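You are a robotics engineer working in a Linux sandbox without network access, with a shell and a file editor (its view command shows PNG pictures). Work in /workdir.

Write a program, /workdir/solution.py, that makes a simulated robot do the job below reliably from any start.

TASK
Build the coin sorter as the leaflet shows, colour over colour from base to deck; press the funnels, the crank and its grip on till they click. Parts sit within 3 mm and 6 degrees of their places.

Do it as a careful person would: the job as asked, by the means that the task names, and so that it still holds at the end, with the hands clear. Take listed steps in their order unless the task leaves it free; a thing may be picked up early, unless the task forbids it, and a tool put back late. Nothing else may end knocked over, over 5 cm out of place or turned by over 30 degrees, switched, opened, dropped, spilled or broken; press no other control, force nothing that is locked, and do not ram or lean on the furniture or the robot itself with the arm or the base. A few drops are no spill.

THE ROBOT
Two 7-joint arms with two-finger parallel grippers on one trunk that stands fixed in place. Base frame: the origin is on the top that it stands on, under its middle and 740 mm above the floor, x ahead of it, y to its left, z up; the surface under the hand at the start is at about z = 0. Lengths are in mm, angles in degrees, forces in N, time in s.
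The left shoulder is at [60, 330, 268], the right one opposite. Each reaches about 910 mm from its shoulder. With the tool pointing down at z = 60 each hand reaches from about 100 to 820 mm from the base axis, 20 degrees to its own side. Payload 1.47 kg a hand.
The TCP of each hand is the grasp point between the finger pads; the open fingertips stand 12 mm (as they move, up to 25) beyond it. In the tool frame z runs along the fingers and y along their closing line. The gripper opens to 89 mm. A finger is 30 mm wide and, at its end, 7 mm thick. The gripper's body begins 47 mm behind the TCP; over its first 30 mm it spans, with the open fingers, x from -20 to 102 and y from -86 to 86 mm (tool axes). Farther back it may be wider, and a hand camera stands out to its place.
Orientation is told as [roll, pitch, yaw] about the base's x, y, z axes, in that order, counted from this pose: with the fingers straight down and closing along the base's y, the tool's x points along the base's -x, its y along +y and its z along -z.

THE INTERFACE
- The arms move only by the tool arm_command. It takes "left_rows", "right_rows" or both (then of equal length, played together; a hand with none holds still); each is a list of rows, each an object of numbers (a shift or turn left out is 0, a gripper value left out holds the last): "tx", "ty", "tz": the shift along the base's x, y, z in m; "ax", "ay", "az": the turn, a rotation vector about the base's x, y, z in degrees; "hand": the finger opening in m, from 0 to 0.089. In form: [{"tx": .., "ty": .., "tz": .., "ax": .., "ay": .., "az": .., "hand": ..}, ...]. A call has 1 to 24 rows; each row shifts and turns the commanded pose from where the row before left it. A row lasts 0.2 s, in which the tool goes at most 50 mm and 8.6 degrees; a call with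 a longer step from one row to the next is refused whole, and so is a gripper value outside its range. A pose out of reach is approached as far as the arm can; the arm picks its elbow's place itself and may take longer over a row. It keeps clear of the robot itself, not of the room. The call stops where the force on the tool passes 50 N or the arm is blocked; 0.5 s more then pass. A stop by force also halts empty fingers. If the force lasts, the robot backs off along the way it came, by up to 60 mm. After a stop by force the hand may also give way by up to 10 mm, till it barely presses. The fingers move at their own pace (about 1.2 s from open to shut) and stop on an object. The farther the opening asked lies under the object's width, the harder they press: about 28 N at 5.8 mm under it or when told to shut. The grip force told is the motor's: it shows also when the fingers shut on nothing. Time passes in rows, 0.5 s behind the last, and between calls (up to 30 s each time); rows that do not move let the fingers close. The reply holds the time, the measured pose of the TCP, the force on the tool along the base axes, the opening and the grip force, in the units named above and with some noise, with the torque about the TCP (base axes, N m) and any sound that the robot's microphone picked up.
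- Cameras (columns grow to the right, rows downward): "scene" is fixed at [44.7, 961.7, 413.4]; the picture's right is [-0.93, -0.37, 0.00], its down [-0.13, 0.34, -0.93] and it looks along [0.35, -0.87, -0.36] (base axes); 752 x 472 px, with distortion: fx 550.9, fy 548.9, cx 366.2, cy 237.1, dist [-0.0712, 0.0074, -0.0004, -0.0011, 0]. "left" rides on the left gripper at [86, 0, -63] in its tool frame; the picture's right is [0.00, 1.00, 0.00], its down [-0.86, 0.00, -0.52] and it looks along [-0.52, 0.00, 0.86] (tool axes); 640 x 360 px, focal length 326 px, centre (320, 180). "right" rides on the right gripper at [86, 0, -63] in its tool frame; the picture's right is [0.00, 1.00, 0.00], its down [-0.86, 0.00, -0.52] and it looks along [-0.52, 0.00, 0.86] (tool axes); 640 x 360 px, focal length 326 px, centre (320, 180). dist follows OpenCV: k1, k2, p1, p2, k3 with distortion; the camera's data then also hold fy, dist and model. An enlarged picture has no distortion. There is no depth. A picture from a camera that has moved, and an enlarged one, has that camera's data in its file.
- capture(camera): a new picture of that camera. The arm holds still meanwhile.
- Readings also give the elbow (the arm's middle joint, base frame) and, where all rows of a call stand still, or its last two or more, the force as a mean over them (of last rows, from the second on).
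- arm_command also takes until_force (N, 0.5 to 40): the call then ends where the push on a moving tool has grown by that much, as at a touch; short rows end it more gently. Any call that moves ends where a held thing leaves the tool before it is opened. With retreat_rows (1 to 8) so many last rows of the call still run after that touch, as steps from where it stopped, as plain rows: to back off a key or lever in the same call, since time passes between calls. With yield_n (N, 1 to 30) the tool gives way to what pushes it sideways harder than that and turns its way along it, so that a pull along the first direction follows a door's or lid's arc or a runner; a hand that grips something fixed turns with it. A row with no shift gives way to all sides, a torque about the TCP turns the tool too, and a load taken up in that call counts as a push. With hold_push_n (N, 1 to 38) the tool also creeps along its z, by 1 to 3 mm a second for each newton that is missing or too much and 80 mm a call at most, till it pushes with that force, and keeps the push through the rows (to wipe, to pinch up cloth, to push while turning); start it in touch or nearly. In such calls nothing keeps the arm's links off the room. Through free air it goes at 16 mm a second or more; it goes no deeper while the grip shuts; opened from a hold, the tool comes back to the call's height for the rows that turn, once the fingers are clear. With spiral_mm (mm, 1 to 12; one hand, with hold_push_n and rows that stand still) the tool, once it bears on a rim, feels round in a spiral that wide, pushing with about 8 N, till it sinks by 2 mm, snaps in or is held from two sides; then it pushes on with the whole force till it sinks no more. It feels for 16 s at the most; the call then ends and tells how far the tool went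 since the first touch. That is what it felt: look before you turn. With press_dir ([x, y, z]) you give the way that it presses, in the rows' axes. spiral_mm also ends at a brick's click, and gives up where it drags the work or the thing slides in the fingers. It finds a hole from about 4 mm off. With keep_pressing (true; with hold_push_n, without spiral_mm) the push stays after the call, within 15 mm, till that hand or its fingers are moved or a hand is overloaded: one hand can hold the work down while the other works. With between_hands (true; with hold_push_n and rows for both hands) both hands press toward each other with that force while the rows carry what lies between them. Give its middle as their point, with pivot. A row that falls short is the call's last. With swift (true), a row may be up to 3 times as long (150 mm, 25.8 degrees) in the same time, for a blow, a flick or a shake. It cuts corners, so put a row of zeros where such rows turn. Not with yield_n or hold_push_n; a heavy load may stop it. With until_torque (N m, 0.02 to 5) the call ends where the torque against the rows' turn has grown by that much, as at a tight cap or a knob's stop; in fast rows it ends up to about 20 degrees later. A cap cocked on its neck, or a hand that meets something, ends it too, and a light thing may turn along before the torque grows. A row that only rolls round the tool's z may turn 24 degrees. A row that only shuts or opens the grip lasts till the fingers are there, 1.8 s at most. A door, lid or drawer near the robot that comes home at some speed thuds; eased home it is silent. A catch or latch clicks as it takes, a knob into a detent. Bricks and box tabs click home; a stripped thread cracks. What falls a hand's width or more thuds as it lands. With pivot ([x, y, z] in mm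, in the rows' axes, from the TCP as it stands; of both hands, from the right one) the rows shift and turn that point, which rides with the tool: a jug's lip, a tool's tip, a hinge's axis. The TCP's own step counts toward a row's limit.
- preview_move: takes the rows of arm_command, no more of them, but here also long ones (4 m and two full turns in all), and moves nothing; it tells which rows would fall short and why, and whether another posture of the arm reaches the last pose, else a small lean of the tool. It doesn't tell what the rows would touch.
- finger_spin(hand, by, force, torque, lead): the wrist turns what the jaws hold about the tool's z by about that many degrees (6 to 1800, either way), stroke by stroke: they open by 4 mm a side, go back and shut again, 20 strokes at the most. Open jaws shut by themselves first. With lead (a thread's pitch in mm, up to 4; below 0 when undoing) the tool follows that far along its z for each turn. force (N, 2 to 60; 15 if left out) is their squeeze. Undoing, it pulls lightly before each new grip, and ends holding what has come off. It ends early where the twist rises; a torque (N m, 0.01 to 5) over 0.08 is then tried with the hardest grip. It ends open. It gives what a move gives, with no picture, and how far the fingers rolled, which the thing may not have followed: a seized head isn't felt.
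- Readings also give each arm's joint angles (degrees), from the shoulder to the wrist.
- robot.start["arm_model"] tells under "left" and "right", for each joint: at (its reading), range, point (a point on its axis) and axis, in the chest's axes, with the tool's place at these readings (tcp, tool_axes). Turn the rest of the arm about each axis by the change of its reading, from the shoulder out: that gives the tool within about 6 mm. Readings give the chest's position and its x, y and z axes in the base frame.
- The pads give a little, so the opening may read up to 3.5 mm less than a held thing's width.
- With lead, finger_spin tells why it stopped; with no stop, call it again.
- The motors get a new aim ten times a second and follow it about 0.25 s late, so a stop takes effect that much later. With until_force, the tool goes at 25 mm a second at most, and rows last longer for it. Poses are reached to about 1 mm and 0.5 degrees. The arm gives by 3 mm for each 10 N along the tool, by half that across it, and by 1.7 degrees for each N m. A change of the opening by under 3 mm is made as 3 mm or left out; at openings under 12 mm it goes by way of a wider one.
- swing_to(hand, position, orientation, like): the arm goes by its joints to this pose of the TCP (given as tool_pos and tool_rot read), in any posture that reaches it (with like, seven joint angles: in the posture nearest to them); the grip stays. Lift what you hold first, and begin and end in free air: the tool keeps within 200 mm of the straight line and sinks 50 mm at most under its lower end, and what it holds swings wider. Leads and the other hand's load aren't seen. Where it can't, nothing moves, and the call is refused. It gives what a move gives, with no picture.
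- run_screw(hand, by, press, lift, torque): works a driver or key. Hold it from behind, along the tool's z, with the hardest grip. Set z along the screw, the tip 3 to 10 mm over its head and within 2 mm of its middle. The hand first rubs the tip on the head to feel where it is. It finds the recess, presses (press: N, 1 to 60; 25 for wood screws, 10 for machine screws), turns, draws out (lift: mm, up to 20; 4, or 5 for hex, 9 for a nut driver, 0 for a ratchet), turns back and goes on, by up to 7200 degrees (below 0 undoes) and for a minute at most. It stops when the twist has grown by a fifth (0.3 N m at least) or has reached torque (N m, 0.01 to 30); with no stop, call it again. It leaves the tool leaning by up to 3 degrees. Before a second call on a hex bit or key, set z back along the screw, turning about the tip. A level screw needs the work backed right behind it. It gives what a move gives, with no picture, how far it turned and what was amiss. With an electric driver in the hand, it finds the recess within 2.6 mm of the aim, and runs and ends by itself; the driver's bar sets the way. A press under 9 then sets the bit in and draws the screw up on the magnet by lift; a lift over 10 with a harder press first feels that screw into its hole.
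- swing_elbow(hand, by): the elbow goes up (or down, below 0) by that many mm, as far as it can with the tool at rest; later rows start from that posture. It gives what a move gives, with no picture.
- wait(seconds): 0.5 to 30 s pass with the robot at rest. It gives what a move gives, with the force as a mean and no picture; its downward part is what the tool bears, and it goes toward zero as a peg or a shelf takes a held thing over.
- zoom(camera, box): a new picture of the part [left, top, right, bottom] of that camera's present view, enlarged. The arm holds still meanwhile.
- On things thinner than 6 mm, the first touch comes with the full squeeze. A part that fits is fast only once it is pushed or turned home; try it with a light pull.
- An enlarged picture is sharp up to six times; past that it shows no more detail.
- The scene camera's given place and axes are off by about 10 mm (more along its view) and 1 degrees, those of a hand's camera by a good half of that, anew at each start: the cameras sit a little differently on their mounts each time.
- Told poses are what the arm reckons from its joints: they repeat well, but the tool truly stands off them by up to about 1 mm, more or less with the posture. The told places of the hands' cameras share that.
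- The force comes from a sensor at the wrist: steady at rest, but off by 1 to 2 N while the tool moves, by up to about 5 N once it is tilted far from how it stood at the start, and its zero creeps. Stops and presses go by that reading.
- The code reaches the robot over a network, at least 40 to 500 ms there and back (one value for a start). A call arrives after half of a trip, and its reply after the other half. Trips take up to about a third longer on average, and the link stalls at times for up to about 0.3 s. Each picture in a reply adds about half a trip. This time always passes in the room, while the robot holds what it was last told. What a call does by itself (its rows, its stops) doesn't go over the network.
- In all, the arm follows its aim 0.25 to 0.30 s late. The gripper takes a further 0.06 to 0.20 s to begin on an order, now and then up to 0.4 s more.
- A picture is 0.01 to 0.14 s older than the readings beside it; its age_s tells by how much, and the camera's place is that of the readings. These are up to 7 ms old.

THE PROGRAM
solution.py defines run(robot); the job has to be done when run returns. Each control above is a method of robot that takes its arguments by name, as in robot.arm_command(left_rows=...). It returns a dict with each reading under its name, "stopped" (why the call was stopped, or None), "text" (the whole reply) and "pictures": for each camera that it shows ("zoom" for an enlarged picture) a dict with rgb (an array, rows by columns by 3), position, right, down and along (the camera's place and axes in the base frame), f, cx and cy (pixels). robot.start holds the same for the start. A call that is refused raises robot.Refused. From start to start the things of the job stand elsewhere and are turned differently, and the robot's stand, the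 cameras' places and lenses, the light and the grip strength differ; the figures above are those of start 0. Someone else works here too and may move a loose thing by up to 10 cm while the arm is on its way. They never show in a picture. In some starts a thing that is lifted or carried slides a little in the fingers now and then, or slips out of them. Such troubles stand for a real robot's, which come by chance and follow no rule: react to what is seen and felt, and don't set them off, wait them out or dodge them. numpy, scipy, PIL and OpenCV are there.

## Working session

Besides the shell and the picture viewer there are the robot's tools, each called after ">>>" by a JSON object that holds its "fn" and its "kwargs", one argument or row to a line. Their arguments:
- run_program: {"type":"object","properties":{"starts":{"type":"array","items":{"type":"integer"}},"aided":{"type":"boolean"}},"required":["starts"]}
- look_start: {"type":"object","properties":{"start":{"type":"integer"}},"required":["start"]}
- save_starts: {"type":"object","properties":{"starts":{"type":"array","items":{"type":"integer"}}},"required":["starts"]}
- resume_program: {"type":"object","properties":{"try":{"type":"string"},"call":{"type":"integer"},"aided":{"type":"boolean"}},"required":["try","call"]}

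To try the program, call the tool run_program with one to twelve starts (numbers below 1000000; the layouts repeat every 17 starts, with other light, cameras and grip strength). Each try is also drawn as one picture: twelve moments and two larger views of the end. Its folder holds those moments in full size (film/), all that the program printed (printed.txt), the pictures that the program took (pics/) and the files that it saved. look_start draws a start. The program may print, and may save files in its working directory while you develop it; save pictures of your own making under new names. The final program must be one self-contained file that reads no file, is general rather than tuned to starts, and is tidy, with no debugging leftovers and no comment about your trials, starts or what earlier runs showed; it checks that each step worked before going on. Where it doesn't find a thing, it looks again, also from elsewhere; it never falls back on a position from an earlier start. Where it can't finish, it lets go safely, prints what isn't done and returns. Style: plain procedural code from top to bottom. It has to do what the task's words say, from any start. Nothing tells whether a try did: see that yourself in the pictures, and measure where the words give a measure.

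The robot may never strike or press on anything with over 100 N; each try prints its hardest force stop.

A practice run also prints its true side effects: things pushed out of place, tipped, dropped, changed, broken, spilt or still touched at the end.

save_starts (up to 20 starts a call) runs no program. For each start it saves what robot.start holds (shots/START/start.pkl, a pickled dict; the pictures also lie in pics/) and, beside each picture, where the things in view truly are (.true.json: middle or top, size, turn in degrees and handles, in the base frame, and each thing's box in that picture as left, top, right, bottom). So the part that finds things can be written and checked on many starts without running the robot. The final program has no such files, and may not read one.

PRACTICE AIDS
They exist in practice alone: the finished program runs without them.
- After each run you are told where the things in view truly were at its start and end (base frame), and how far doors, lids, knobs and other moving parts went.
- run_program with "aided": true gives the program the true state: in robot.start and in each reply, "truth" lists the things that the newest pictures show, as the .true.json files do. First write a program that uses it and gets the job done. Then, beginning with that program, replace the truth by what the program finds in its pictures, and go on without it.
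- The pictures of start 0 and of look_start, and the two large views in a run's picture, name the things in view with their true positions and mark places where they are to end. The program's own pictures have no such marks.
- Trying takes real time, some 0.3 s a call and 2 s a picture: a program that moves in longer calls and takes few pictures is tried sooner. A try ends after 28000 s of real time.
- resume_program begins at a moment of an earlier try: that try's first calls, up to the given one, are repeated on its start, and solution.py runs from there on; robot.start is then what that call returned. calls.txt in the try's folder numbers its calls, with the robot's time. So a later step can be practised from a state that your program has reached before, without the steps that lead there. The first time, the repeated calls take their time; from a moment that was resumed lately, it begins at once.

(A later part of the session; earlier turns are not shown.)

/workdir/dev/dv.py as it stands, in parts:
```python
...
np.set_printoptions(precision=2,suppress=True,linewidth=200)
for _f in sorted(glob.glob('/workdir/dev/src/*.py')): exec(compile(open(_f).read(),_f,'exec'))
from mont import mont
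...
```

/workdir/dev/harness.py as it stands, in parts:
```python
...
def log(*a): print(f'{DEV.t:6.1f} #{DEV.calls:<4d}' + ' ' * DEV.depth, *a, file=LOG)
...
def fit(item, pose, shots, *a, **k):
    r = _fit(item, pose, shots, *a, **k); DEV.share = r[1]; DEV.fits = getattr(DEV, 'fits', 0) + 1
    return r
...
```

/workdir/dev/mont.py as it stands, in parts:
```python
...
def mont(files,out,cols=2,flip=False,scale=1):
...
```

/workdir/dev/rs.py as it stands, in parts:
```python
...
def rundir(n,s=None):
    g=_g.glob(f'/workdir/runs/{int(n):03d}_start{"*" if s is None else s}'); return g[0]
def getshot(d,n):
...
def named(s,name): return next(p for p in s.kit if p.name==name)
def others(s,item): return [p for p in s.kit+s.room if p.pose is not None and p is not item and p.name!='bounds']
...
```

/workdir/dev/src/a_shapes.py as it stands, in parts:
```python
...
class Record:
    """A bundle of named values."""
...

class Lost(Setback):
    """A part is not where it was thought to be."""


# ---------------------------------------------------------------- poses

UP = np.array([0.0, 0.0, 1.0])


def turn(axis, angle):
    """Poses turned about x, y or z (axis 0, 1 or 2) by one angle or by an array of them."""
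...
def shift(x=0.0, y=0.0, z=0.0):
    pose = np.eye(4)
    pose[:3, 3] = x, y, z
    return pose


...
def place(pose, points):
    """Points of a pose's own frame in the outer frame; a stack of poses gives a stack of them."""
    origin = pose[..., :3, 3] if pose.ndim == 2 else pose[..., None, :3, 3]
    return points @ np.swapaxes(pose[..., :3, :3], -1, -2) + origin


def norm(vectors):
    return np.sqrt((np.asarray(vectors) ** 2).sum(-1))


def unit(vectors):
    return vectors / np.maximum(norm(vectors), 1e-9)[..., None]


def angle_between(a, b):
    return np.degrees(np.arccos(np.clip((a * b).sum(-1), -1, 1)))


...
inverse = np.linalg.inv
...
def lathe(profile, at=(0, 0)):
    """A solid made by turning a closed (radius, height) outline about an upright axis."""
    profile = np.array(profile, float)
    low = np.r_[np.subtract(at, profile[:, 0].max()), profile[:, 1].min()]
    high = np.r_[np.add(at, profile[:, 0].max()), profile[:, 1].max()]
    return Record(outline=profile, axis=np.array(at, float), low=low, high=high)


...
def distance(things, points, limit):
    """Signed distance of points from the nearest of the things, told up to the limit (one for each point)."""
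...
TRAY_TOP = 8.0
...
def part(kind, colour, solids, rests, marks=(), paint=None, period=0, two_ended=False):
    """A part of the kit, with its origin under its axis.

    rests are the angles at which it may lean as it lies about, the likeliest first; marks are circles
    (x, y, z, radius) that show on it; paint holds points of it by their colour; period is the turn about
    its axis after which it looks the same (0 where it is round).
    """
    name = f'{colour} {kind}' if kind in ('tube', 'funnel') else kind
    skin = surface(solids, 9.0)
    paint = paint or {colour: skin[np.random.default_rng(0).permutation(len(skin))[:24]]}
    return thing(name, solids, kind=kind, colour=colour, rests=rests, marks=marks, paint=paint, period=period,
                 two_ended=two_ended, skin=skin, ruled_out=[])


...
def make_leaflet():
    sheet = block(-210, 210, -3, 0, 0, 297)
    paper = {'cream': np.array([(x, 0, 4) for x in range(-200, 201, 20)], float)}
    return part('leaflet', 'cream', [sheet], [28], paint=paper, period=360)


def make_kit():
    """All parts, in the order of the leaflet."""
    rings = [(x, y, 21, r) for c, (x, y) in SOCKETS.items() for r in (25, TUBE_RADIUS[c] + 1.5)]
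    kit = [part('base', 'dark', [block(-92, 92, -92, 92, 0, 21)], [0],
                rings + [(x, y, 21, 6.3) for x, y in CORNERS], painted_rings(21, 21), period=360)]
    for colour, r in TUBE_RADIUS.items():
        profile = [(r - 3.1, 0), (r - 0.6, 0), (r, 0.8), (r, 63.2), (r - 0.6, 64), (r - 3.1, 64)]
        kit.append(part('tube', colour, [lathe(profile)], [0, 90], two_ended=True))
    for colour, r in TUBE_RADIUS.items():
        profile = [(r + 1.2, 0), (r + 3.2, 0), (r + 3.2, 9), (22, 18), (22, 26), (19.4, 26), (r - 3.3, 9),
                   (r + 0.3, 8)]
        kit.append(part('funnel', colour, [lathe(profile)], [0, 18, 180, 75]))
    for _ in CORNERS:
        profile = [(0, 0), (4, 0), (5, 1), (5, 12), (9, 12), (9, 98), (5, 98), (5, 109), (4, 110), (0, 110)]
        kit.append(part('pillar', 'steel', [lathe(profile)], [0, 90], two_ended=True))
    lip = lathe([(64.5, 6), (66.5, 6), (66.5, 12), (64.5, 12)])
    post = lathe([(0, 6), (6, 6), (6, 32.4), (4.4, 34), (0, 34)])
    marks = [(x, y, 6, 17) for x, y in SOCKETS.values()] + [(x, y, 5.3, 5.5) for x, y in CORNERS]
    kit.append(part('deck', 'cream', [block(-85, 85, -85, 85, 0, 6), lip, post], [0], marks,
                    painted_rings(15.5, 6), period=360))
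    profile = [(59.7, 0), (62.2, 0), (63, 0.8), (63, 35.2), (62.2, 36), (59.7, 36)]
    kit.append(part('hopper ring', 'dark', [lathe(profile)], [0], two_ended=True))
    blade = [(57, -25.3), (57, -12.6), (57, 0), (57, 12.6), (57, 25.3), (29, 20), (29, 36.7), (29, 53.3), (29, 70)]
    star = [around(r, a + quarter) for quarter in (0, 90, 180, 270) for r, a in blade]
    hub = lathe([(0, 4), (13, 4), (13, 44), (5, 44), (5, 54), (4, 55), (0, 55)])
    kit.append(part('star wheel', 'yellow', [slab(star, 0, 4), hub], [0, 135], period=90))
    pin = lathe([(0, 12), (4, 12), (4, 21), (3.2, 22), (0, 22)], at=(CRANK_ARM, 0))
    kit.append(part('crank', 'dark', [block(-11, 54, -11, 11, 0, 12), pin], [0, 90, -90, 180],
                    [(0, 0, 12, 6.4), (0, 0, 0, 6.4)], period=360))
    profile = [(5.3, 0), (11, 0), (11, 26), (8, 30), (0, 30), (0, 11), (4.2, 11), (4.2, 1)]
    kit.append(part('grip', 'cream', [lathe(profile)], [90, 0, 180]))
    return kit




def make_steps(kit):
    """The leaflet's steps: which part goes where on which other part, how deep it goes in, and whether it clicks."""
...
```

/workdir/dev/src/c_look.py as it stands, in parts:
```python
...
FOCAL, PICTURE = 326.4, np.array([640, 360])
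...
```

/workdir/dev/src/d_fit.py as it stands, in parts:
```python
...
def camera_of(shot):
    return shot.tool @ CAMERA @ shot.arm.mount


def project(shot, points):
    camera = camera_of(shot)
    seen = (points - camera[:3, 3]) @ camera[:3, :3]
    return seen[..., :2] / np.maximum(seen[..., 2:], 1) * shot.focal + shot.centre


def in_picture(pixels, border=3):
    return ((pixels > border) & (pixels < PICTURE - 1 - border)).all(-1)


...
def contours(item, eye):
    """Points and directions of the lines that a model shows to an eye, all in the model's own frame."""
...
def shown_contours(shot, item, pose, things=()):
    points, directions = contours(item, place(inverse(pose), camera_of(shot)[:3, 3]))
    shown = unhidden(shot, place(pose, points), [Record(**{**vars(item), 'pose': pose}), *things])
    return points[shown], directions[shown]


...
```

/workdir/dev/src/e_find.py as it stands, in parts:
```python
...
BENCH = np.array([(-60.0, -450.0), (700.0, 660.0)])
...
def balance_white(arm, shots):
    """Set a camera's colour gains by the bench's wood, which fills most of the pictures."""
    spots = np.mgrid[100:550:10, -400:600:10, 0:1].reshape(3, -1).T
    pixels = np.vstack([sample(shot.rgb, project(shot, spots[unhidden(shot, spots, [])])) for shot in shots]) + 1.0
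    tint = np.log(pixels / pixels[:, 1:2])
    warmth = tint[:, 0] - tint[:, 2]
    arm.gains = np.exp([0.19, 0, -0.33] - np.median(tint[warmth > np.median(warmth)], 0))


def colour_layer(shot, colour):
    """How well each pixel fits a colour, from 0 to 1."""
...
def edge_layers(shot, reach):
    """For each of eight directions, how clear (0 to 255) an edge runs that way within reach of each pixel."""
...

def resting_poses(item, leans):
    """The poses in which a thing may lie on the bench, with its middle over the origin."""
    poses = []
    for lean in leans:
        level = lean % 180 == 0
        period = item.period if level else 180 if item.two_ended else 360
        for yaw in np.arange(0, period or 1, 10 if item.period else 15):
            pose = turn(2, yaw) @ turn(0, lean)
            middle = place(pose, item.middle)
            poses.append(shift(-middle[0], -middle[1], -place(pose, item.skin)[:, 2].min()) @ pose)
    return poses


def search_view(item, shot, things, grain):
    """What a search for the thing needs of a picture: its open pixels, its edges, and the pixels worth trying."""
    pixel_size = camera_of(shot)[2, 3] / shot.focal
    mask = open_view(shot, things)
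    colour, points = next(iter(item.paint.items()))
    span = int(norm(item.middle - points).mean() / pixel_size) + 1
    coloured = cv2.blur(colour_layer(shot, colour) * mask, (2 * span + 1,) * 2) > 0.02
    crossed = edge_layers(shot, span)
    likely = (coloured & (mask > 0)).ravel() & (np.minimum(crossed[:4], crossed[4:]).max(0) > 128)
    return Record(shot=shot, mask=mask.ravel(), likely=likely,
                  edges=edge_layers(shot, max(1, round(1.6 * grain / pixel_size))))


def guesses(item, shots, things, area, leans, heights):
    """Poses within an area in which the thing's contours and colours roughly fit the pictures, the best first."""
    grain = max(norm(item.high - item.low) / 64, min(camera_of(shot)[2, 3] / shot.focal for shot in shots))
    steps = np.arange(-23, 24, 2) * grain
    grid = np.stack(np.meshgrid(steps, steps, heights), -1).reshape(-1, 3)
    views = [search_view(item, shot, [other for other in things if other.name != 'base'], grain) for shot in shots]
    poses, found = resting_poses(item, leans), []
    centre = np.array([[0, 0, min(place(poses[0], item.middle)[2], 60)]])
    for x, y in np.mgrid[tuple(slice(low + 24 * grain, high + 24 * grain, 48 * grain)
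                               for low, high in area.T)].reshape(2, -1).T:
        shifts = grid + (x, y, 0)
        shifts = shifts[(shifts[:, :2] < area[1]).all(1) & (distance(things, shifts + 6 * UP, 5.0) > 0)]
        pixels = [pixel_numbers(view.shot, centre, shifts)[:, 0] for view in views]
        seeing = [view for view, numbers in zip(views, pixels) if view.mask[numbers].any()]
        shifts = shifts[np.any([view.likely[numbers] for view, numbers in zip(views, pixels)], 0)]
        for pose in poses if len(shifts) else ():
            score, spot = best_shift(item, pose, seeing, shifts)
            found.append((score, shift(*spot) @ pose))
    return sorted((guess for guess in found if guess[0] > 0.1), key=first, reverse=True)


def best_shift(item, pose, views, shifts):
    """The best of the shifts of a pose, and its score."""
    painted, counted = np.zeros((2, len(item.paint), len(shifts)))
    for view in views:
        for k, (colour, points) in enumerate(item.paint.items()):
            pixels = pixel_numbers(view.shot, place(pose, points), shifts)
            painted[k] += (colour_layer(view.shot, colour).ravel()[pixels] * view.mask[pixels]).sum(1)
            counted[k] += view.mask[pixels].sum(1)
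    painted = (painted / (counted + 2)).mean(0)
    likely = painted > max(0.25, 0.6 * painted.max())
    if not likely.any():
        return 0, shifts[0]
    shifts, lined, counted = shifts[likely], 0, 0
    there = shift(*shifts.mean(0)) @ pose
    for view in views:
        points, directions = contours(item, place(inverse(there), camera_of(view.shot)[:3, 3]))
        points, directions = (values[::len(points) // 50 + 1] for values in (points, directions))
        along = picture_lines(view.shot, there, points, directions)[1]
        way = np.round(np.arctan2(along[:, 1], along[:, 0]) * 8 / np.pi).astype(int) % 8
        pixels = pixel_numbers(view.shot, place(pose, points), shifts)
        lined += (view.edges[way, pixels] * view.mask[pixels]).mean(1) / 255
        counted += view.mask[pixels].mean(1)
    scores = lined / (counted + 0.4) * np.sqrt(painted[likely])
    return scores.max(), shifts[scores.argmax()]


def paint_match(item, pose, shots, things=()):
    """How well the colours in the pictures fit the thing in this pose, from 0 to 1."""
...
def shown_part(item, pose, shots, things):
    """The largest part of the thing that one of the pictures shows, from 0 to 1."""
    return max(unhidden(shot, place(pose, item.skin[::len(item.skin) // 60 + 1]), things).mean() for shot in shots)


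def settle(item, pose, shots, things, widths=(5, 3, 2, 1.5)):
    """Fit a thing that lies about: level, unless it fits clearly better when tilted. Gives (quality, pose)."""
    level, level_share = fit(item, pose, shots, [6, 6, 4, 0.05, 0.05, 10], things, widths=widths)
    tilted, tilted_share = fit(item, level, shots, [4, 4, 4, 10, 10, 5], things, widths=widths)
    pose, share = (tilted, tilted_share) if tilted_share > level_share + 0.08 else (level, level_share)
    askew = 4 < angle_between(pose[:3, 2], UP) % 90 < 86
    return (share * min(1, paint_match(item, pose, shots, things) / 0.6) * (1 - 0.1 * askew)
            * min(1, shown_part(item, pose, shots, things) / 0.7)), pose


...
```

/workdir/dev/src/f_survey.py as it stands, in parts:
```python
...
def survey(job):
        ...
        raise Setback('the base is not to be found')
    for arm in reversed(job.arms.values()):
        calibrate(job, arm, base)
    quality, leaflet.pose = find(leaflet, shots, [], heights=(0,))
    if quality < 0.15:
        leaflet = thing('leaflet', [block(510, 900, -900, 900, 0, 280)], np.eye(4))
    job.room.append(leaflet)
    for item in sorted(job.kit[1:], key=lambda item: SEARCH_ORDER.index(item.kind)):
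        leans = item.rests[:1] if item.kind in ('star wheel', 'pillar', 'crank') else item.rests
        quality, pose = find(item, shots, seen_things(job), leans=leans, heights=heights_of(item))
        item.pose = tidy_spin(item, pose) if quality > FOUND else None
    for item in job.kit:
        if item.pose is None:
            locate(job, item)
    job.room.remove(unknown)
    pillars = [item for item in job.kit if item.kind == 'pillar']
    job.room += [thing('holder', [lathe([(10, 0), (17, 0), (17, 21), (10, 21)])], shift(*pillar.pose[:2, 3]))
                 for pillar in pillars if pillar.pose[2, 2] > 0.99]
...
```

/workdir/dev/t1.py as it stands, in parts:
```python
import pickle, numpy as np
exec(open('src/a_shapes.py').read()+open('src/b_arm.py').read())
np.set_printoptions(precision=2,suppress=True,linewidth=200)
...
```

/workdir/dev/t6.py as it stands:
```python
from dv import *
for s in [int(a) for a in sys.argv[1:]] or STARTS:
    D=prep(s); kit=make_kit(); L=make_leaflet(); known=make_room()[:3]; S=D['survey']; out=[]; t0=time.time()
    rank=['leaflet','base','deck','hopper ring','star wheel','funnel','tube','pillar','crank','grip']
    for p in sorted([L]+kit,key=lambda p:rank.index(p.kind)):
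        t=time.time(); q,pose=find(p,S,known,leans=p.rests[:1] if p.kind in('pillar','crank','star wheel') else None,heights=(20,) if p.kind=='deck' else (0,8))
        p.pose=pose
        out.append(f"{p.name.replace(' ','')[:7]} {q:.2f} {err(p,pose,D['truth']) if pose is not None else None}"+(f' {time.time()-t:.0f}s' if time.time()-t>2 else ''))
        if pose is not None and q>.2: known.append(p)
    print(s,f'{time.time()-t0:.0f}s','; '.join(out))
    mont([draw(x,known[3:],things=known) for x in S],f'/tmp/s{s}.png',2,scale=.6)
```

View /tmp/v.png

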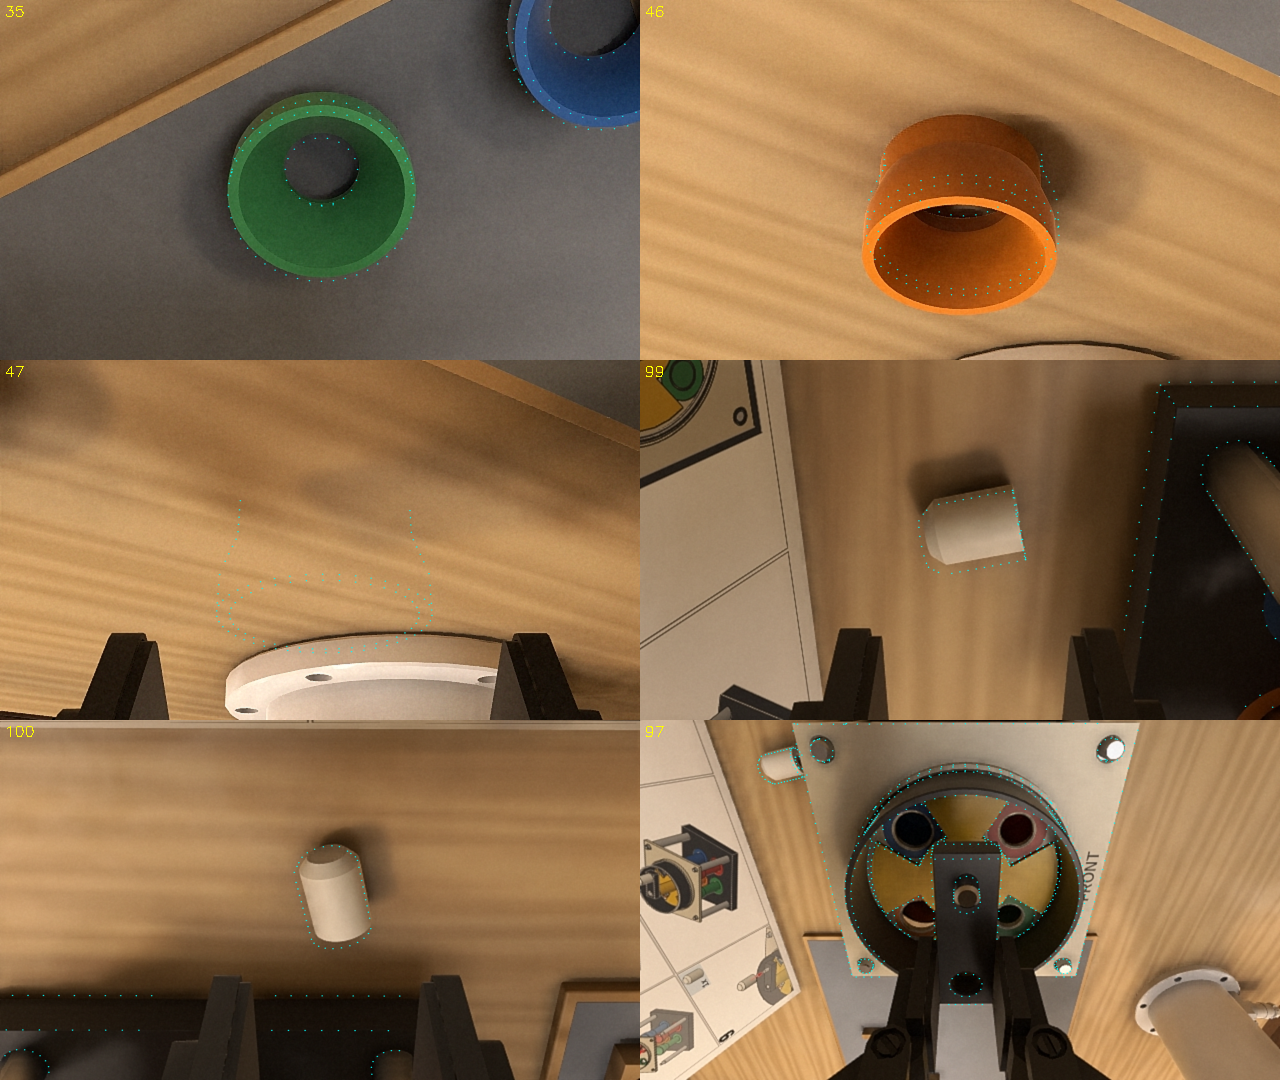

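```bash
cd /workdir/dev; python - <<'P'
def sub(p,a,b,n=1):
    s=open(p).read(); assert s.count(a)>=1,(p,a); open(p,'w').write(s.replace(a,b) if n==0 else s.replace(a,b,n))
p='src/a_shapes.py'
sub(p,'''class Lost(Setback):
    """A part is not where it was thought to be."""


''','')
sub(p,'''two_ended=two_ended, skin=skin, ruled_out=[])
''','''two_ended=two_ended, skin=skin, ruled_out=[], missing=False)


def end_over_end(item):
    return shift(z=item.high[2]) @ turn(0, 180)


def same_poses(item, pose):
    """The poses in which a part, turned about its axis, is just as in this one."""
    return pose @ turn(2, np.arange(0, 360, item.period or 15))


def aligned(item, pose, reference):
    """Of the poses in which a part is just as in this one, the one that is nearest to the reference."""
    if item.two_ended and pose[:3, 2] @ reference[:3, 2] < 0:
        pose = pose @ end_over_end(item)
    relative = inverse(pose) @ reference
    spin = np.degrees(np.arctan2(relative[1, 0] - relative[0, 1], relative[0, 0] + relative[1, 1]))
    return pose @ turn(2, item.period * round(spin / item.period) if item.period else spin)


def pose_error(item, pose, goal):
    """How far a part is from a goal, in mm and in degrees."""
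    relative = inverse(goal) @ aligned(item, pose, goal)
    return (norm(place(relative, item.middle) - item.middle),
            np.degrees(Rotation.from_matrix(relative[:3, :3]).magnitude()))


def middle_of(item):
    return place(item.pose, item.middle)


def underside(item, pose):
    return place(pose, item.skin)[:, 2].min()


def grounded(item, pose):
    """The pose shifted so that the part lies on the bench with its middle over the origin."""
    return shift(*-place(pose, item.middle)[:2], -underside(item, pose)) @ pose
''')
sub(p,"    return kit\n\n\n\n\n","    return kit\n\n\n")
p='src/e_find.py'
sub(p,'''        for yaw in np.arange(0, period or 1, 10 if item.period else 15):
            pose = turn(2, yaw) @ turn(0, lean)
            middle = place(pose, item.middle)
            poses.append(shift(-middle[0], -middle[1], -place(pose, item.skin)[:, 2].min()) @ pose)
''','''        yaws = np.arange(0, period or 1, 10 if item.period else 15)
        poses += [grounded(item, pose) for pose in turn(2, yaws) @ turn(0, lean)]
''')
s=open(p).read(); s=s[:s.index('def settle(')]
s+='''def settle(item, pose, shots, things, doubt):
    """Fit a thing that lies about, at most about doubt off the pose. Gives (quality, pose).

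    It keeps its lean unless it fits clearly better with another.
    """
    pixels = doubt / min(pixel_size(shot, pose) for shot in shots)
    if pixels > 4:
        pose = fit(item, pose, shots, [2 * doubt, 2 * doubt, 3, 0.05, 0.05, 8], things,
                   widths=np.linspace(min(1.5 * pixels, 20), 6, 3))[0]
    kept, kept_share = fit(item, pose, shots, [6, 6, 4, 0.05, 0.05, 10], things)
    tilted, tilted_share = fit(item, kept, shots, [4, 4, 4, 10, 10, 5], things)
    pose, share = (tilted, tilted_share) if tilted_share > kept_share + 0.08 else (kept, kept_share)
    askew = 4 < angle_between(pose[:3, 2], UP) % 90 < 86
    return share * min(1, paint_match(item, pose, shots, things) / 0.6) * (1 - 0.1 * askew), pose


def find(item, shots, things, area=BENCH, leans=None, heights=(0, TRAY_TOP), in_view=0.7):
    """The quality and the pose of the thing's best fit among those that lie free of the other things.

    A fit counts less where the pictures show less of the thing than the part in_view.
    """
    results, tried = [(0.0, None)], []
    grain = norm(item.high - item.low) / 64
    for score, pose in guesses(item, shots, things, area, item.rests if leans is None else leans, heights):
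        middle = place(pose, item.middle)
        alike = [other for other in tried if norm(place(other, item.middle) - middle) < 20 * grain]
        if len(alike) > 3 or any(np.abs(other - pose)[:3, :3].max() < 0.4 for other in alike):
            continue
        if len(tried) == 10 or score < 0.6 * max(results, key=first)[0]:
            break
        tried.append(pose)
        quality, pose = settle(item, pose, shots, things, 2 * grain)
        skin = place(pose, item.skin)
        if (distance(things, np.r_[skin, skin + 6 * UP], 0.0).min() > -2.5
                and all(norm(place(pose, item.middle) - spot) > 15 for spot in item.ruled_out)):
            results.append((quality * min(1, shown_part(item, pose, shots, things) / in_view), pose))
    return max(results, key=first)
'''
s=s.replace('''    pixel_size = camera_of(shot)[2, 3] / shot.focal
    mask = open_view''','''    pixel = pixel_size(shot, pose)
    mask = open_view''').replace('def search_view(item, shot, things, grain):','def search_view(item, pose, shot, things, grain):')
s=s.replace(".mean() / pixel_size) + 1",".mean() / pixel) + 1").replace("1.6 * grain / pixel_size)","1.6 * grain / pixel)")
s=s.replace('''    grain = max(norm(item.high - item.low) / 64, min(camera_of(shot)[2, 3] / shot.focal for shot in shots))
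''','''    level = shift(z=min(heights))
    grain = max(norm(item.high - item.low) / 64, min(pixel_size(shot, level) for shot in shots))
''').replace('''    views = [search_view(item, shot, [other for other in things if other.name != 'base'], grain) for shot in shots]
''','''    screens = [other for other in things if other.name not in ('base', 'deck') or other.pose[2, 3] > max(heights)]
    views = [search_view(item, level, shot, screens, grain) for shot in shots]
''')
s=s.replace('''def resting_poses(''','''def pixel_size(shot, pose):
    """About how many mm a pixel covers at the height of a pose."""
    return (camera_of(shot)[2, 3] - pose[2, 3]) / shot.focal


def resting_poses(''')
open(p,'w').write(s)
P
grep -n "pixel_size" src/*.py; cat > t7.py <<'P'
from rs import *
import re
d=rundir(*sys.argv[1].split(':')); rng=np.random.default_rng(1)
for l in open(d+'/log.txt'):
    m=re.search(r'follow (.*?) \(?(?:shot\d+,)?shot(\d+)',l)
    if not m: continue
    s=getshot(d,int(m[2])); c=[p for p in s.kit if p.name==m[1] and p.pose is not None]
    it=min(c,key=lambda p:norm(project(s,middle_of(p))-PICTURE/2)); T=others(s,it); out=[]
    p0=it.pose
    for k in range(2):
        t=time.time(); it.pose=shift(*rng.normal(0,3*k,3))@p0
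        q1,a=settle(it,it.pose,[s],T,2)
        q2,b=find(it,[s],T,np.array([middle_of(it)[:2]-15,middle_of(it)[:2]+15]),heights=(0,8,20) if it.kind=='deck' else (0,8),in_view=.3)
        out.append(f'{q1:.2f} {a[:3,3].round(1)} | {q2:.2f} {None if b is None else aligned(it,b,a)[:3,3].round(1)} {None if b is None else round(pose_error(it,a,b)[1])} {time.time()-t:.1f}s')
    print(m[2],it.name[:9],'  ##  '.join(out))
P
OMP_NUM_THREADS=1 python t7.py 14
```

```text
src/e_find.py:73:def pixel_size(shot, pose):
src/e_find.py:91:    pixel = pixel_size(shot, pose)
src/e_find.py:105:    grain = max(norm(item.high - item.low) / 64, min(pixel_size(shot, level) for shot in shots))
src/e_find.py:172:    pixels = doubt / min(pixel_size(shot, pose) for shot in shots)
19 green tub 0.88 [360.4 -57.4   9. ] | 0.87 [360.5 -57.5   8.8] 0 0.2s  ##  0.59 [360.2 -57.3   5.1] | 0.86 [360.5 -57.5   8.8] 0 0.1s
20 green tub 0.89 [360.3 -56.9   9.6] | 0.90 [360.7 -57.2   8.9] 0 0.2s  ##  0.91 [360.2 -56.9   9.6] | 0.86 [360.8 -57.3   8.8] 0 0.1s
23 red tube 0.87 [ 464.5 -150.2    0.6] | 0.79 [ 464.7 -150.     0.2] 0 0.2s  ##  0.86 [ 464.5 -150.2    0.6] | 0.86 [ 464.5 -150.2    0.6] 0 0.1s
24 red tube 0.93 [ 464.9 -149.7    0.4] | 0.94 [ 464.9 -149.8    0.4] 0 0.2s  ##  0.94 [ 464.9 -149.7    0.6] | 0.94 [ 464.9 -149.8    0.4] 0 0.1s
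27 blue tube 0.93 [ 335.4 -284.7    8.5] | 0.93 [ 335.4 -284.7    8.4] 0 0.2s  ##  0.93 [ 335.4 -284.7    8.4] | 0.94 [ 335.4 -284.7    8.5] 0 0.1s
28 blue tube 0.91 [ 335.7 -284.2    8.7] | 0.90 [ 335.6 -284.2    8.7] 0 0.2s  ##  0.14 [ 340.5 -280.3    9.9] | 0.91 [ 335.7 -284.2    8.7] 0 0.1s
31 orange tu 0.90 [ 364.2 -123.6    9. ] | 0.88 [ 364.3 -123.6    8.9] 0 0.2s  ##  0.31 [ 363.6 -126.3    9.1] | 0.96 [ 364.  -123.8    9.1] 0 0.1s
32 orange tu 0.92 [ 363.8 -122.8    9.7] | 0.84 [ 364.4 -122.8    9. ] 0 0.2s  ##  0.92 [ 363.8 -122.8    9.7] | 0.86 [ 364.3 -122.8    9. ] 0 0.1s
35 green fun 0.43 [ 261.8 -142.2   -2.1] | 0.87 [ 257.1 -138.1    9.6] 0 0.4s  ##  0.51 [ 258.3 -139.8    4.2] | 0.87 [ 257.1 -138.1    9.6] 6 0.3s
36 red funne 0.87 [ 273.2 -282.9    9.4] | 0.87 [ 273.2 -282.9    9.4] 0 0.4s  ##  0.40 [ 275.2 -284.9   -3.5] | 0.85 [ 273.2 -282.9    9.4] 2 0.3s
37 red funne 0.89 [ 273.7 -282.1    9.2] | 0.87 [ 273.7 -282.1    9.2] 0 0.4s  ##  0.30 [ 271. -282.   10.] | 0.87 [ 273.7 -282.1    9.2] 0 0.3s
42 blue funn 0.86 [250.7 -63.3  10.2] | 0.43 [255.3 -68.4   9.7] 18 0.4s  ##  0.85 [251.1 -63.5   9.2] | 0.86 [250.7 -63.4  10.1] 0 0.3s
43 blue funn 0.81 [250.8 -62.9   9.6] | 0.81 [250.6 -62.8   9.8] 0 0.4s  ##  0.81 [250.8 -62.9   9.7] | 0.82 [250.6 -62.8   9.9] 0 0.3s
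46 orange fu 0.83 [ 166.7 -240.2    1. ] | 0.83 [ 166.8 -240.1    1. ] 0 0.4s  ##  0.16 [ 162.  -246.6  -13.6] | 0.82 [ 166.8 -240.1    1. ] 0 0.3s
47 orange fu 0.00 [ 160.9 -242.    -6.2] | 0.00 None None 0.1s  ##  0.00 [ 159.3 -243.7   -5.4] | 0.00 None None 0.1s
52 green fun 0.41 [ 259.9 -139.8   -3.9] | 0.48 [ 255.9 -143.2   11. ] 14 0.4s  ##  0.44 [ 261.  -138.8   -5.2] | 0.66 [ 260.3 -141.5    9.8] 11 0.3s
57 orange fu 0.90 [ 169.2 -146.6    1.3] | 0.91 [ 169.2 -146.6    1.2] 0 0.4s  ##  0.34 [ 169.  -146.2    1.3] | 0.67 [ 172.1 -141.7    1.4] 12 0.3s
58 orange fu 0.84 [ 168.2 -146.     1.3] | 0.86 [ 168.2 -145.8    1. ] 0 0.4s  ##  0.25 [ 169.5 -148.5   -1.4] | 0.47 [ 168.  -144.2    3.1] 9 0.4s
61 green fun 0.87 [ 257.9 -138.4    9.8] | 0.40 [ 253.6 -143.6   -1.5] 0 0.4s  ##  0.85 [ 257.9 -138.5    9.6] | 0.48 [ 255.8 -144.8    9.9] 18 0.3s
62 green fun 0.79 [ 257.9 -138.4    9.5] | 0.39 [ 252.4 -143.9    5.6] 18 0.4s  ##  0.50 [ 253.9 -144.1    3.1] | 0.42 [ 255.  -142.9    7. ] 13 0.3s
65 pillar 0.93 [ 407.9 -284.8    9.1] | 0.93 [ 407.8 -285.     8.8] 0 0.2s  ##  0.53 [ 409.1 -280.     2.1] | 0.93 [ 407.8 -284.9    8.8] 0 0.1s
66 pillar 0.93 [ 407.6 -284.9    9.1] | 0.92 [ 407.7 -284.8    9.1] 0 0.2s  ##  0.93 [ 407.6 -284.9    9.1] | 0.92 [ 407.7 -284.8    9.1] 0 0.1s
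69 pillar 0.79 [408.2 -86.1   9.5] | 0.78 [408.2 -86.1   9.6] 0 0.2s  ##  0.18 [403.6 -82.5  11.6] | 0.77 [408.2 -86.2   9.3] 0 0.1s
70 pillar 0.80 [407.9 -86.    9.3] | 0.82 [408.  -85.9   9.4] 0 0.2s  ##  0.16 [411.7 -84.7  10. ] | 0.81 [408.  -85.9   9.4] 0 0.1s
73 pillar 0.87 [ 407.1 -219.5   11.2] | 0.86 [ 407.  -219.3   10.7] 0 0.2s  ##  0.16 [ 409.4 -215.9   10.2] | 0.85 [ 407.1 -219.4   10.9] 0 0.2s
74 pillar 0.88 [ 406.5 -218.6    9.8] | 0.86 [ 406.5 -218.6    9.9] 0 0.2s  ##  0.91 [ 406.6 -218.7    9.9] | 0.86 [ 406.5 -218.6    9.9] 0 0.1s
77 pillar 0.85 [ 407.2 -153.4   10.7] | 0.89 [ 407.2 -153.4   10.6] 0 0.2s  ##  0.13 [ 410.3 -150.7   13.3] | 0.88 [ 407.1 -153.3   10.3] 0 0.1s
78 pillar 0.90 [ 406.9 -152.9   10.2] | 0.87 [ 406.7 -152.7    9.9] 0 0.2s  ##  0.22 [ 410.8 -146.9    9.1] | 0.87 [ 406.7 -152.7    9.8] 0 0.1s
83 deck 0.79 [429.4 434.1  21.2] | 0.78 [429.4 434.2  21.1] 0 0.3s  ##  0.79 [429.4 434.1  21.2] | 0.78 [429.4 434.2  21.1] 0 0.2s
84 deck 0.71 [429.6 434.4  21.1] | 0.70 [429.6 434.4  21.1] 0 0.3s  ##  0.71 [429.6 434.4  21.1] | 0.71 [429.6 434.4  21.1] 0 0.2s
87 hopper ri 0.90 [268.  292.4   8.8] | 0.91 [268.  292.4   8.8] 0 0.2s  ##  0.20 [274.6 295.3   4.7] | 0.88 [268.1 292.4   8.8] 0 0.1s
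88 hopper ri 0.57 [267.  293.2   8.1] | 0.83 [267.6 292.7   8.5] 0 0.2s  ##  0.76 [267.5 292.8   8.4] | 0.82 [267.7 292.6   8.7] 0 0.1s
91 star whee 0.82 [221.8 479.8   8.4] | 0.83 [221.8 479.8   8.4] 0 0.2s  ##  0.83 [221.8 479.8   8.4] | 0.83 [221.8 479.8   8.4] 0 0.2s
92 star whee 0.84 [222.2 479.8   8.5] | 0.84 [222.2 479.9   8.5] 0 0.2s  ##  0.83 [222.2 479.8   8.5] | 0.84 [222.2 479.9   8.5] 0 0.2s
95 crank 0.77 [390.2 303.8  10.4] | 0.83 [390.3 303.8  22.4] 180 0.4s  ##  0.55 [393.5 303.5   0.8] | 0.83 [390.3 303.8  22.4] 178 0.3s
96 crank 0.72 [389.8 303.7   9.3] | 0.78 [389.8 303.6  21.3] 180 0.4s  ##  0.71 [389.8 303.7   9.3] | 0.82 [389.8 303.6  21.2] 178 0.3s
```

```bash
cd /workdir/dev; cat > t8.py <<'P'
from rs import *
d=rundir(14)
for n,name,c in((61,'green funnel',(257.9,-138.5)),(62,'green funnel',(257.9,-138.5)),(42,'blue funnel',(250.8,-63.3)),(57,'orange funnel',(169.2,-146.6))):
    s=getshot(d,n); it=named(s,name); T=others(s,it); c=np.array(c)
    G=guesses(it,[s],T,np.array([c-15,c+15]),it.rests,(0,8))
    print(n,[(round(q,2),round(angle_between(p[:3,2],UP)),(place(p,it.middle)-np.r_[c,13]).round().astype(int).tolist()) for q,p in G[:6]])
    print('   level',[(k,round(q,2),(place(p,it.middle)-np.r_[c,13]).round().astype(int).tolist()) for k,(q,p) in enumerate(G) if p[2,2]>.999])
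P
OMP_NUM_THREADS=1 python t8.py; python rs.py 14 61 62 42 52
```

```text
61 [(np.float64(0.63), 0, [-3, -3, 0]), (np.float64(0.63), 18, [1, -3, 4]), (np.float64(0.62), 18, [1, 1, 12]), (np.float64(0.61), 18, [-1, -3, 4]), (np.float64(0.61), 18, [-1, -3, 4]), (np.float64(0.61), 18, [1, 1, 12])]
   level [(0, np.float64(0.63), [-3, -3, 0])]
62 [(np.float64(0.65), 18, [-6, -3, 4]), (np.float64(0.63), 18, [-6, -3, 4]), (np.float64(0.61), 18, [-3, -6, 4]), (np.float64(0.61), 18, [-3, -3, 4]), (np.float64(0.61), 18, [-1, -3, 4]), (np.float64(0.61), 18, [-3, -3, 4])]
   level [(9, np.float64(0.6), [-6, -10, 0])]
42 [(np.float64(0.62), 0, [5, -1, 0]), (np.float64(0.6), 18, [-1, -3, 13]), (np.float64(0.6), 18, [1, -3, 5]), (np.float64(0.6), 18, [3, -1, 5]), (np.float64(0.58), 18, [3, -3, 5]), (np.float64(0.58), 18, [3, -1, 5])]
   level [(0, np.float64(0.62), [5, -1, 0])]
57 [(np.float64(0.65), 0, [-1, -1, 0]), (np.float64(0.65), 18, [1, -1, 5]), (np.float64(0.65), 18, [1, -1, 5]), (np.float64(0.64), 18, [1, -1, 5]), (np.float64(0.63), 18, [1, -1, 5]), (np.float64(0.63), 18, [1, 1, 5])]
   level [(0, np.float64(0.65), [-1, -1, 0])]
```

View /tmp/v.png

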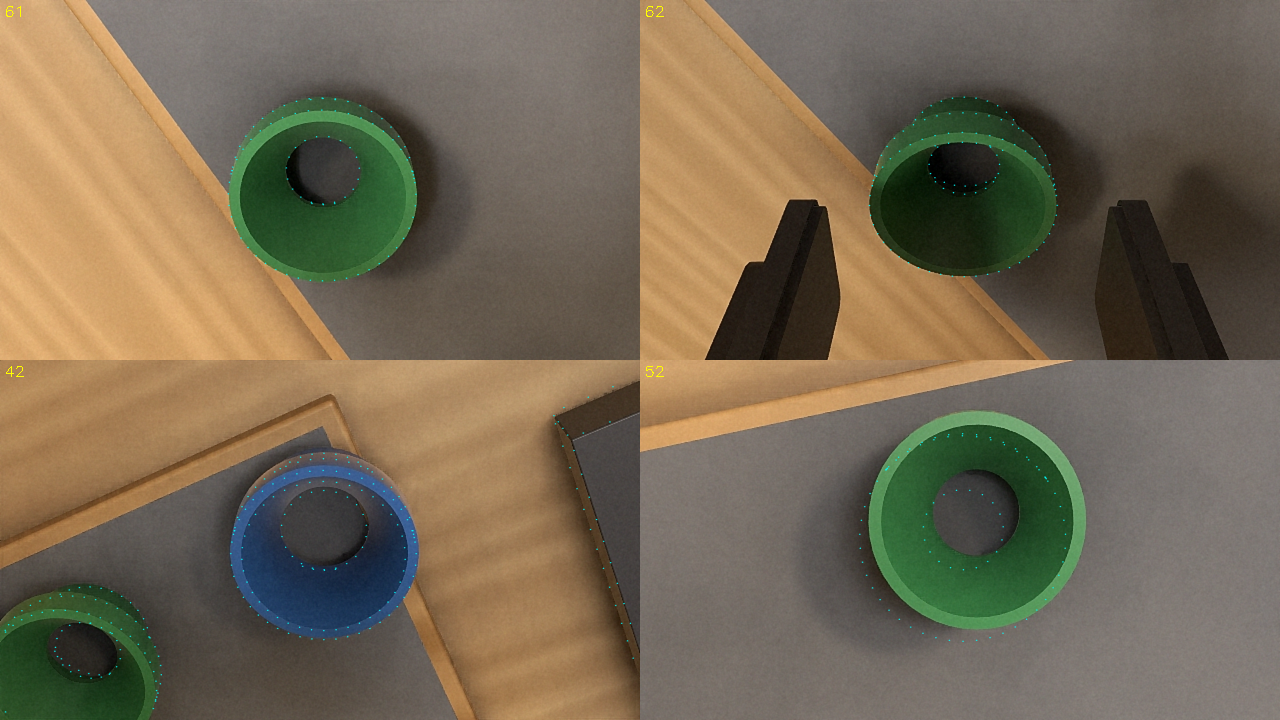

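```bash
cd /workdir/dev; cat > ed.py <<'P'
def sub(p,a,b,n=1):
    p='/workdir/dev/'+p if '/' in p or p=='harness.py' else __import__('glob').glob(f'/workdir/dev/src/{p}_*.py')[0]
    s=open(p).read(); assert s.count(a)>=1,(p,a); open(p,'w').write(s.replace(a,b) if n==0 else s.replace(a,b,n))
def putdef(p,name,text):
    import re,glob
    p=glob.glob(f'/workdir/dev/src/{p}_*.py')[0]; s=open(p).read()
    m=re.search(rf'^def {name}\(.*?(?=^\S|\Z)',s,re.S|re.M); i=m.start()
    m2=re.search(r'^\S',s[i+4:],re.M); m2=re.search(r'\n\n\n(?=\S)',s[i:]); j=i+m2.start()+3 if m2 else len(s)
    open(p,'w').write((s[:i]+(text.strip('\n')+'\n\n\n' if text.strip() else '')+s[j:]).rstrip('\n')+'\n')
P
python - <<'P'
from ed import *
putdef('d','unhidden','''
def in_plain_sight(eye, points, things):
    rays = points[:, None] + unit(eye - points)[:, None] * (np.linspace(1.2, 12, 45) ** 2)[:, None]
    return distance(things, rays, 0.0).min(1) > -0.2


def unhidden(shot, points, things):
    """Which of the points the picture shows, past the things and the fingers."""
    eye = camera_of(shot)[:3, 3]
    shown = in_picture(project(shot, points)) & (points[:, 2] > -3)
    rays = np.linspace(points[shown], eye, 60)[:-4].swapaxes(0, 1)
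    shown[shown] = in_plain_sight(eye, points[shown], things) & (distance([shot.fingers], rays, 3.0).min(1) > 2)
    return shown


def posed(item, pose):
    return Record(**{**vars(item), 'pose': pose})
''')
sub('d',"[Record(**{**vars(item), 'pose': pose}), *things]","[posed(item, pose), *things]")
sub('e','''        points, directions = contours(item, place(inverse(there), camera_of(view.shot)[:3, 3]))
        points, directions = (values[::len(points) // 50 + 1] for values in (points, directions))
''','''        eye = place(inverse(there), camera_of(view.shot)[:3, 3])
        points, directions = contours(item, eye)
        chosen = np.arange(0, len(points), len(points) // 70 + 1)
        chosen = chosen[in_plain_sight(eye, points[chosen], [posed(item, np.eye(4))])]
        points, directions = points[chosen], directions[chosen]
''')
sub('e','''    for view in views:
        eye =''','''    for view in views:
        eye =''')
sub('e','''    return Record(shot=shot, mask=mask.ravel(), likely=likely,
                  edges=edge_layers(shot, max(1, round(1.6 * grain / pixel))))''','''    edges = sum(edge_layers(shot, max(1, round(reach * grain / pixel))) // 2 for reach in (0.8, 1.6))
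    return Record(shot=shot, mask=mask.ravel(), likely=likely, edges=edges)''')
sub('e','''        if len(alike) > 3 or any(np.abs(other - pose)[:3, :3].max() < 0.4 for other in alike):''','''        alike = [other for other in alike if norm(other[2, :3] - pose[2, :3]) < 0.01]
        if len(alike) > 2 or any(np.abs(other - pose)[:3, :3].max() < 0.4 for other in alike):''')
sub('e','len(tried) == 10','len(tried) == 14')
sub('e','''    pose, share = (tilted, tilted_share) if tilted_share > kept_share + 0.08 else (kept, kept_share)
''','''    better = tilted_share > kept_share + 0.08 and angle_between(tilted[:3, 2], kept[:3, 2]) < 9.5
    pose, share = (tilted, tilted_share) if better else (kept, kept_share)
''')
putdef('e','resting_poses','''
def resting_poses(item, rests):
    """The poses in which a thing may lie on the bench, with its middle over the origin."""
    poses = []
    for rest in rests:
        period = item.period if abs(rest[2, 2]) > 0.999 else 180 if item.two_ended else 360
        yaws = np.arange(0, period or 1, 10 if item.period else 15)
        poses += [grounded(item, pose) for pose in turn(2, yaws) @ rest]
    return poses
''')
sub('e','leans','rests',0); sub('f','leans = item','rests = item'); sub('f','leans=leans','rests=rests')
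sub('a','rests are the angles at which it may lean as it lies about','rests are the turns with which it may lie about')
sub('a',"[sheet], [28]","[sheet], turn(0, [28])")
sub('a',"0, 21)], [0],","0, 21)], [LEVEL],")
sub('a',"[0, 90], two_ended","turn(0, [0, 90]), two_ended",0)
sub('a',"[0, 18, 180, 75]","turn(0, [0, 16, 180, 75])")
sub('a',"lip, post], [0],","lip, post], [LEVEL],")
sub('a',"[lathe(profile)], [0], two","[lathe(profile)], [LEVEL], two")
sub('a',"hub], [0, 135]","hub], [LEVEL]")
sub('a',"[0, 90, -90, 180],\n                    [(0","\n                    [*turn(0, [0, 90, -90]), turn(1, 191)], [(0")
sub('a',"pin], \n","pin],\n")
sub('a',"[90, 0, 180]","turn(0, [90, 0, 180])")
sub('a',"UP = np.array([0.0, 0.0, 1.0])\n","UP = np.array([0.0, 0.0, 1.0])\nLEVEL = np.eye(4)\n")
sub('dev/t6.py'[4:].join(['./','']),'leans=','rests=')
P
OMP_NUM_THREADS=1 python t8.py | sed 's/np.float64//g'; (OMP_NUM_THREADS=1 python t7.py 14 | grep -E "fun|crank") & OMP_NUM_THREADS=1 python t6.py 35 39; wait
```

```text
61 [((0.61), 0, [-1, -3, 0]), ((0.6), 16, [1, -3, 4]), ((0.59), 16, [-1, -3, 4]), ((0.59), 16, [-1, 1, 12]), ((0.59), 16, [-1, -3, 4]), ((0.59), 16, [-1, -3, 4])]
   level [(0, (0.61), [-1, -3, 0])]
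62 [((0.65), 16, [-3, -3, 4]), ((0.64), 16, [-1, -3, 4]), ((0.63), 0, [-1, -1, 8]), ((0.63), 16, [-3, -3, 4]), ((0.63), 16, [-1, -3, 4]), ((0.62), 16, [-3, -3, 4])]
   level [(2, (0.63), [-1, -1, 8])]
42 [((0.62), 0, [1, -1, 8]), ((0.58), 16, [3, -3, 4]), ((0.57), 16, [3, -1, 4]), ((0.57), 16, [-1, -1, 12]), ((0.57), 16, [3, -1, 4]), ((0.57), 16, [3, -1, 4])]
   level [(0, (0.62), [1, -1, 8])]
57 [((0.65), 0, [1, 1, 0]), ((0.63), 16, [1, -1, 5]), ((0.62), 16, [1, -1, 5]), ((0.61), 16, [-1, -1, 5]), ((0.61), 16, [1, -1, 5]), ((0.6), 16, [-1, -1, 5])]
   level [(0, (0.65), [1, 1, 0])]
35 green fun 0.43 [ 261.8 -142.2   -2.1] | 0.87 [ 257.1 -138.1    9.6] 0 0.4s  ##  0.51 [ 258.3 -139.8    4.2] | 0.87 [ 257.1 -138.1    9.6] 6 0.4s
36 red funne 0.87 [ 273.2 -282.9    9.4] | 0.87 [ 273.2 -282.9    9.4] 0 0.4s  ##  0.40 [ 275.2 -284.9   -3.5] | 0.87 [ 273.2 -282.9    9.4] 2 0.4s
37 red funne 0.89 [ 273.7 -282.1    9.2] | 0.87 [ 273.7 -282.1    9.2] 0 0.4s  ##  0.30 [ 271. -282.   10.] | 0.87 [ 273.7 -282.1    9.2] 0 0.3s
42 blue funn 0.86 [250.7 -63.3  10.2] | 0.86 [250.9 -63.5   9.6] 0 0.4s  ##  0.85 [251.1 -63.5   9.2] | 0.86 [250.9 -63.4   9.8] 0 0.3s
43 blue funn 0.81 [250.8 -62.9   9.6] | 0.82 [250.6 -62.8   9.9] 0 0.4s  ##  0.81 [250.8 -62.9   9.7] | 0.82 [250.6 -62.8   9.9] 0 0.3s
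52 green fun 0.41 [ 259.9 -139.8   -3.9] | 0.45 [ 253.  -141.8   12.3] 16 0.5s  ##  0.44 [ 261.  -138.8   -5.2] | 0.88 [ 257.5 -138.2    9.3] 0 0.3s
61 green fun 0.87 [ 257.9 -138.4    9.8] | 0.52 [ 252.7 -143.6    9. ] 19 0.5s  ##  0.85 [ 257.9 -138.5    9.6] | 0.85 [ 257.9 -138.5    9.5] 0 0.3s
62 green fun 0.79 [ 257.9 -138.4    9.5] | 0.78 [ 257.8 -138.4    9.4] 0 0.5s  ##  0.50 [ 253.9 -144.1    3.1] | 0.78 [ 257.9 -138.4    9.5] 3 0.4s
95 crank 0.77 [390.2 303.8  10.4] | 0.78 [390.2 303.8  10.3] 0 0.5s  ##  0.55 [393.5 303.5   0.8] | 0.77 [390.2 303.8  10.3] 2 0.5s
96 crank 0.72 [389.8 303.7   9.3] | 0.72 [389.8 303.7   9.3] 0 0.5s  ##  0.71 [389.8 303.7   9.3] | 0.71 [389.7 303.7   9.3] 0 0.5s
35 88s leaflet 0.82 at [632.  80. 134.] ax[ 0.5 -0.   0.9] 3s; base 0.74 [0 0 0]; deck 0.73 [1 0 1]; hopperr 0.59 [1 0 2]; starwhe 0.64 [1 0 3]; greenfu 0.70 [ 2 -1 -3] 4s; redfunn 0.67 BAD[ 2 -1 -5] 2s; bluefun 0.53 [ 0 -1 -1] t16/18 4s; orangef 0.75 [ 1 -1 -1] 8s; greentu 0.70 [ 2 -2  0]; redtube 0.65 [ 1 -1 -1]; bluetub 0.71 [ 1 -2 -1]; oranget 0.77 [ 1 -1  1]; pillar 0.70 [ 1  0 -1]; pillar 0.66 [ 1 -2  0]; pillar 0.66 [ 1 -1  0]; pillar 0.69 [ 1 -1 -1]; crank 0.61 at [413. 232.  21.] ax[ 0. -0.  1.] 43s; grip 0.67 at [511. 123.  11.] ax[ 0.7  0.7 -0. ] 11s
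39 86s leaflet 0.76 at [645.  -2. 133.] ax[0.5 0.  0.9] 3s; base 0.69 [1 0 0]; deck 0.75 [ 1 -1  0]; hopperr 0.62 [ 1 -1  0]; starwhe 0.67 [ 1 -1  1]; greenfu 0.59 [ 0 -2 -1] 3s; redfunn 0.66 [0 0 0] 3s; bluefun 0.60 [ 1 -1  0] 4s; orangef 0.81 [0 0 1] 9s; greentu 0.90 [ 1 -1 -2] t90/90; redtube 0.67 [-1 -1  0]; bluetub 0.66 [ 0 -1  0]; oranget 0.80 [0 0 0] 2s; pillar 0.73 [ 1  0 -1]; pillar 0.71 [0 0 0]; pillar 0.68 [-1 -2 -1]; pillar 0.61 [ 0 -2 -1]; crank 0.61 at [413. 247.  19.] ax[0. 0. 1.] 35s; grip 0.66 at [348. 459.  11.] ax[-0. -1.  0.] 13s
```

```bash
cd /workdir/dev; cat > t9.py <<'P'
from rs import *
d=rundir(14); ims=[]
for n in (61,52):
    s=getshot(d,n); it=named(s,'green funnel')
    edge_layers(s,1); E=s.layers['edges']; ims+= [np.dstack([E[0],E[4],E[2]]), np.dstack([(colour_layer(s,'green')*255).astype(np.uint8)]*3)]
    print(pixel_size(s,np.eye(4)))
mont(ims,'/tmp/v.png',2)
P
python t9.py
```

```text
0.2507847871403773
0.23504997338272046
```

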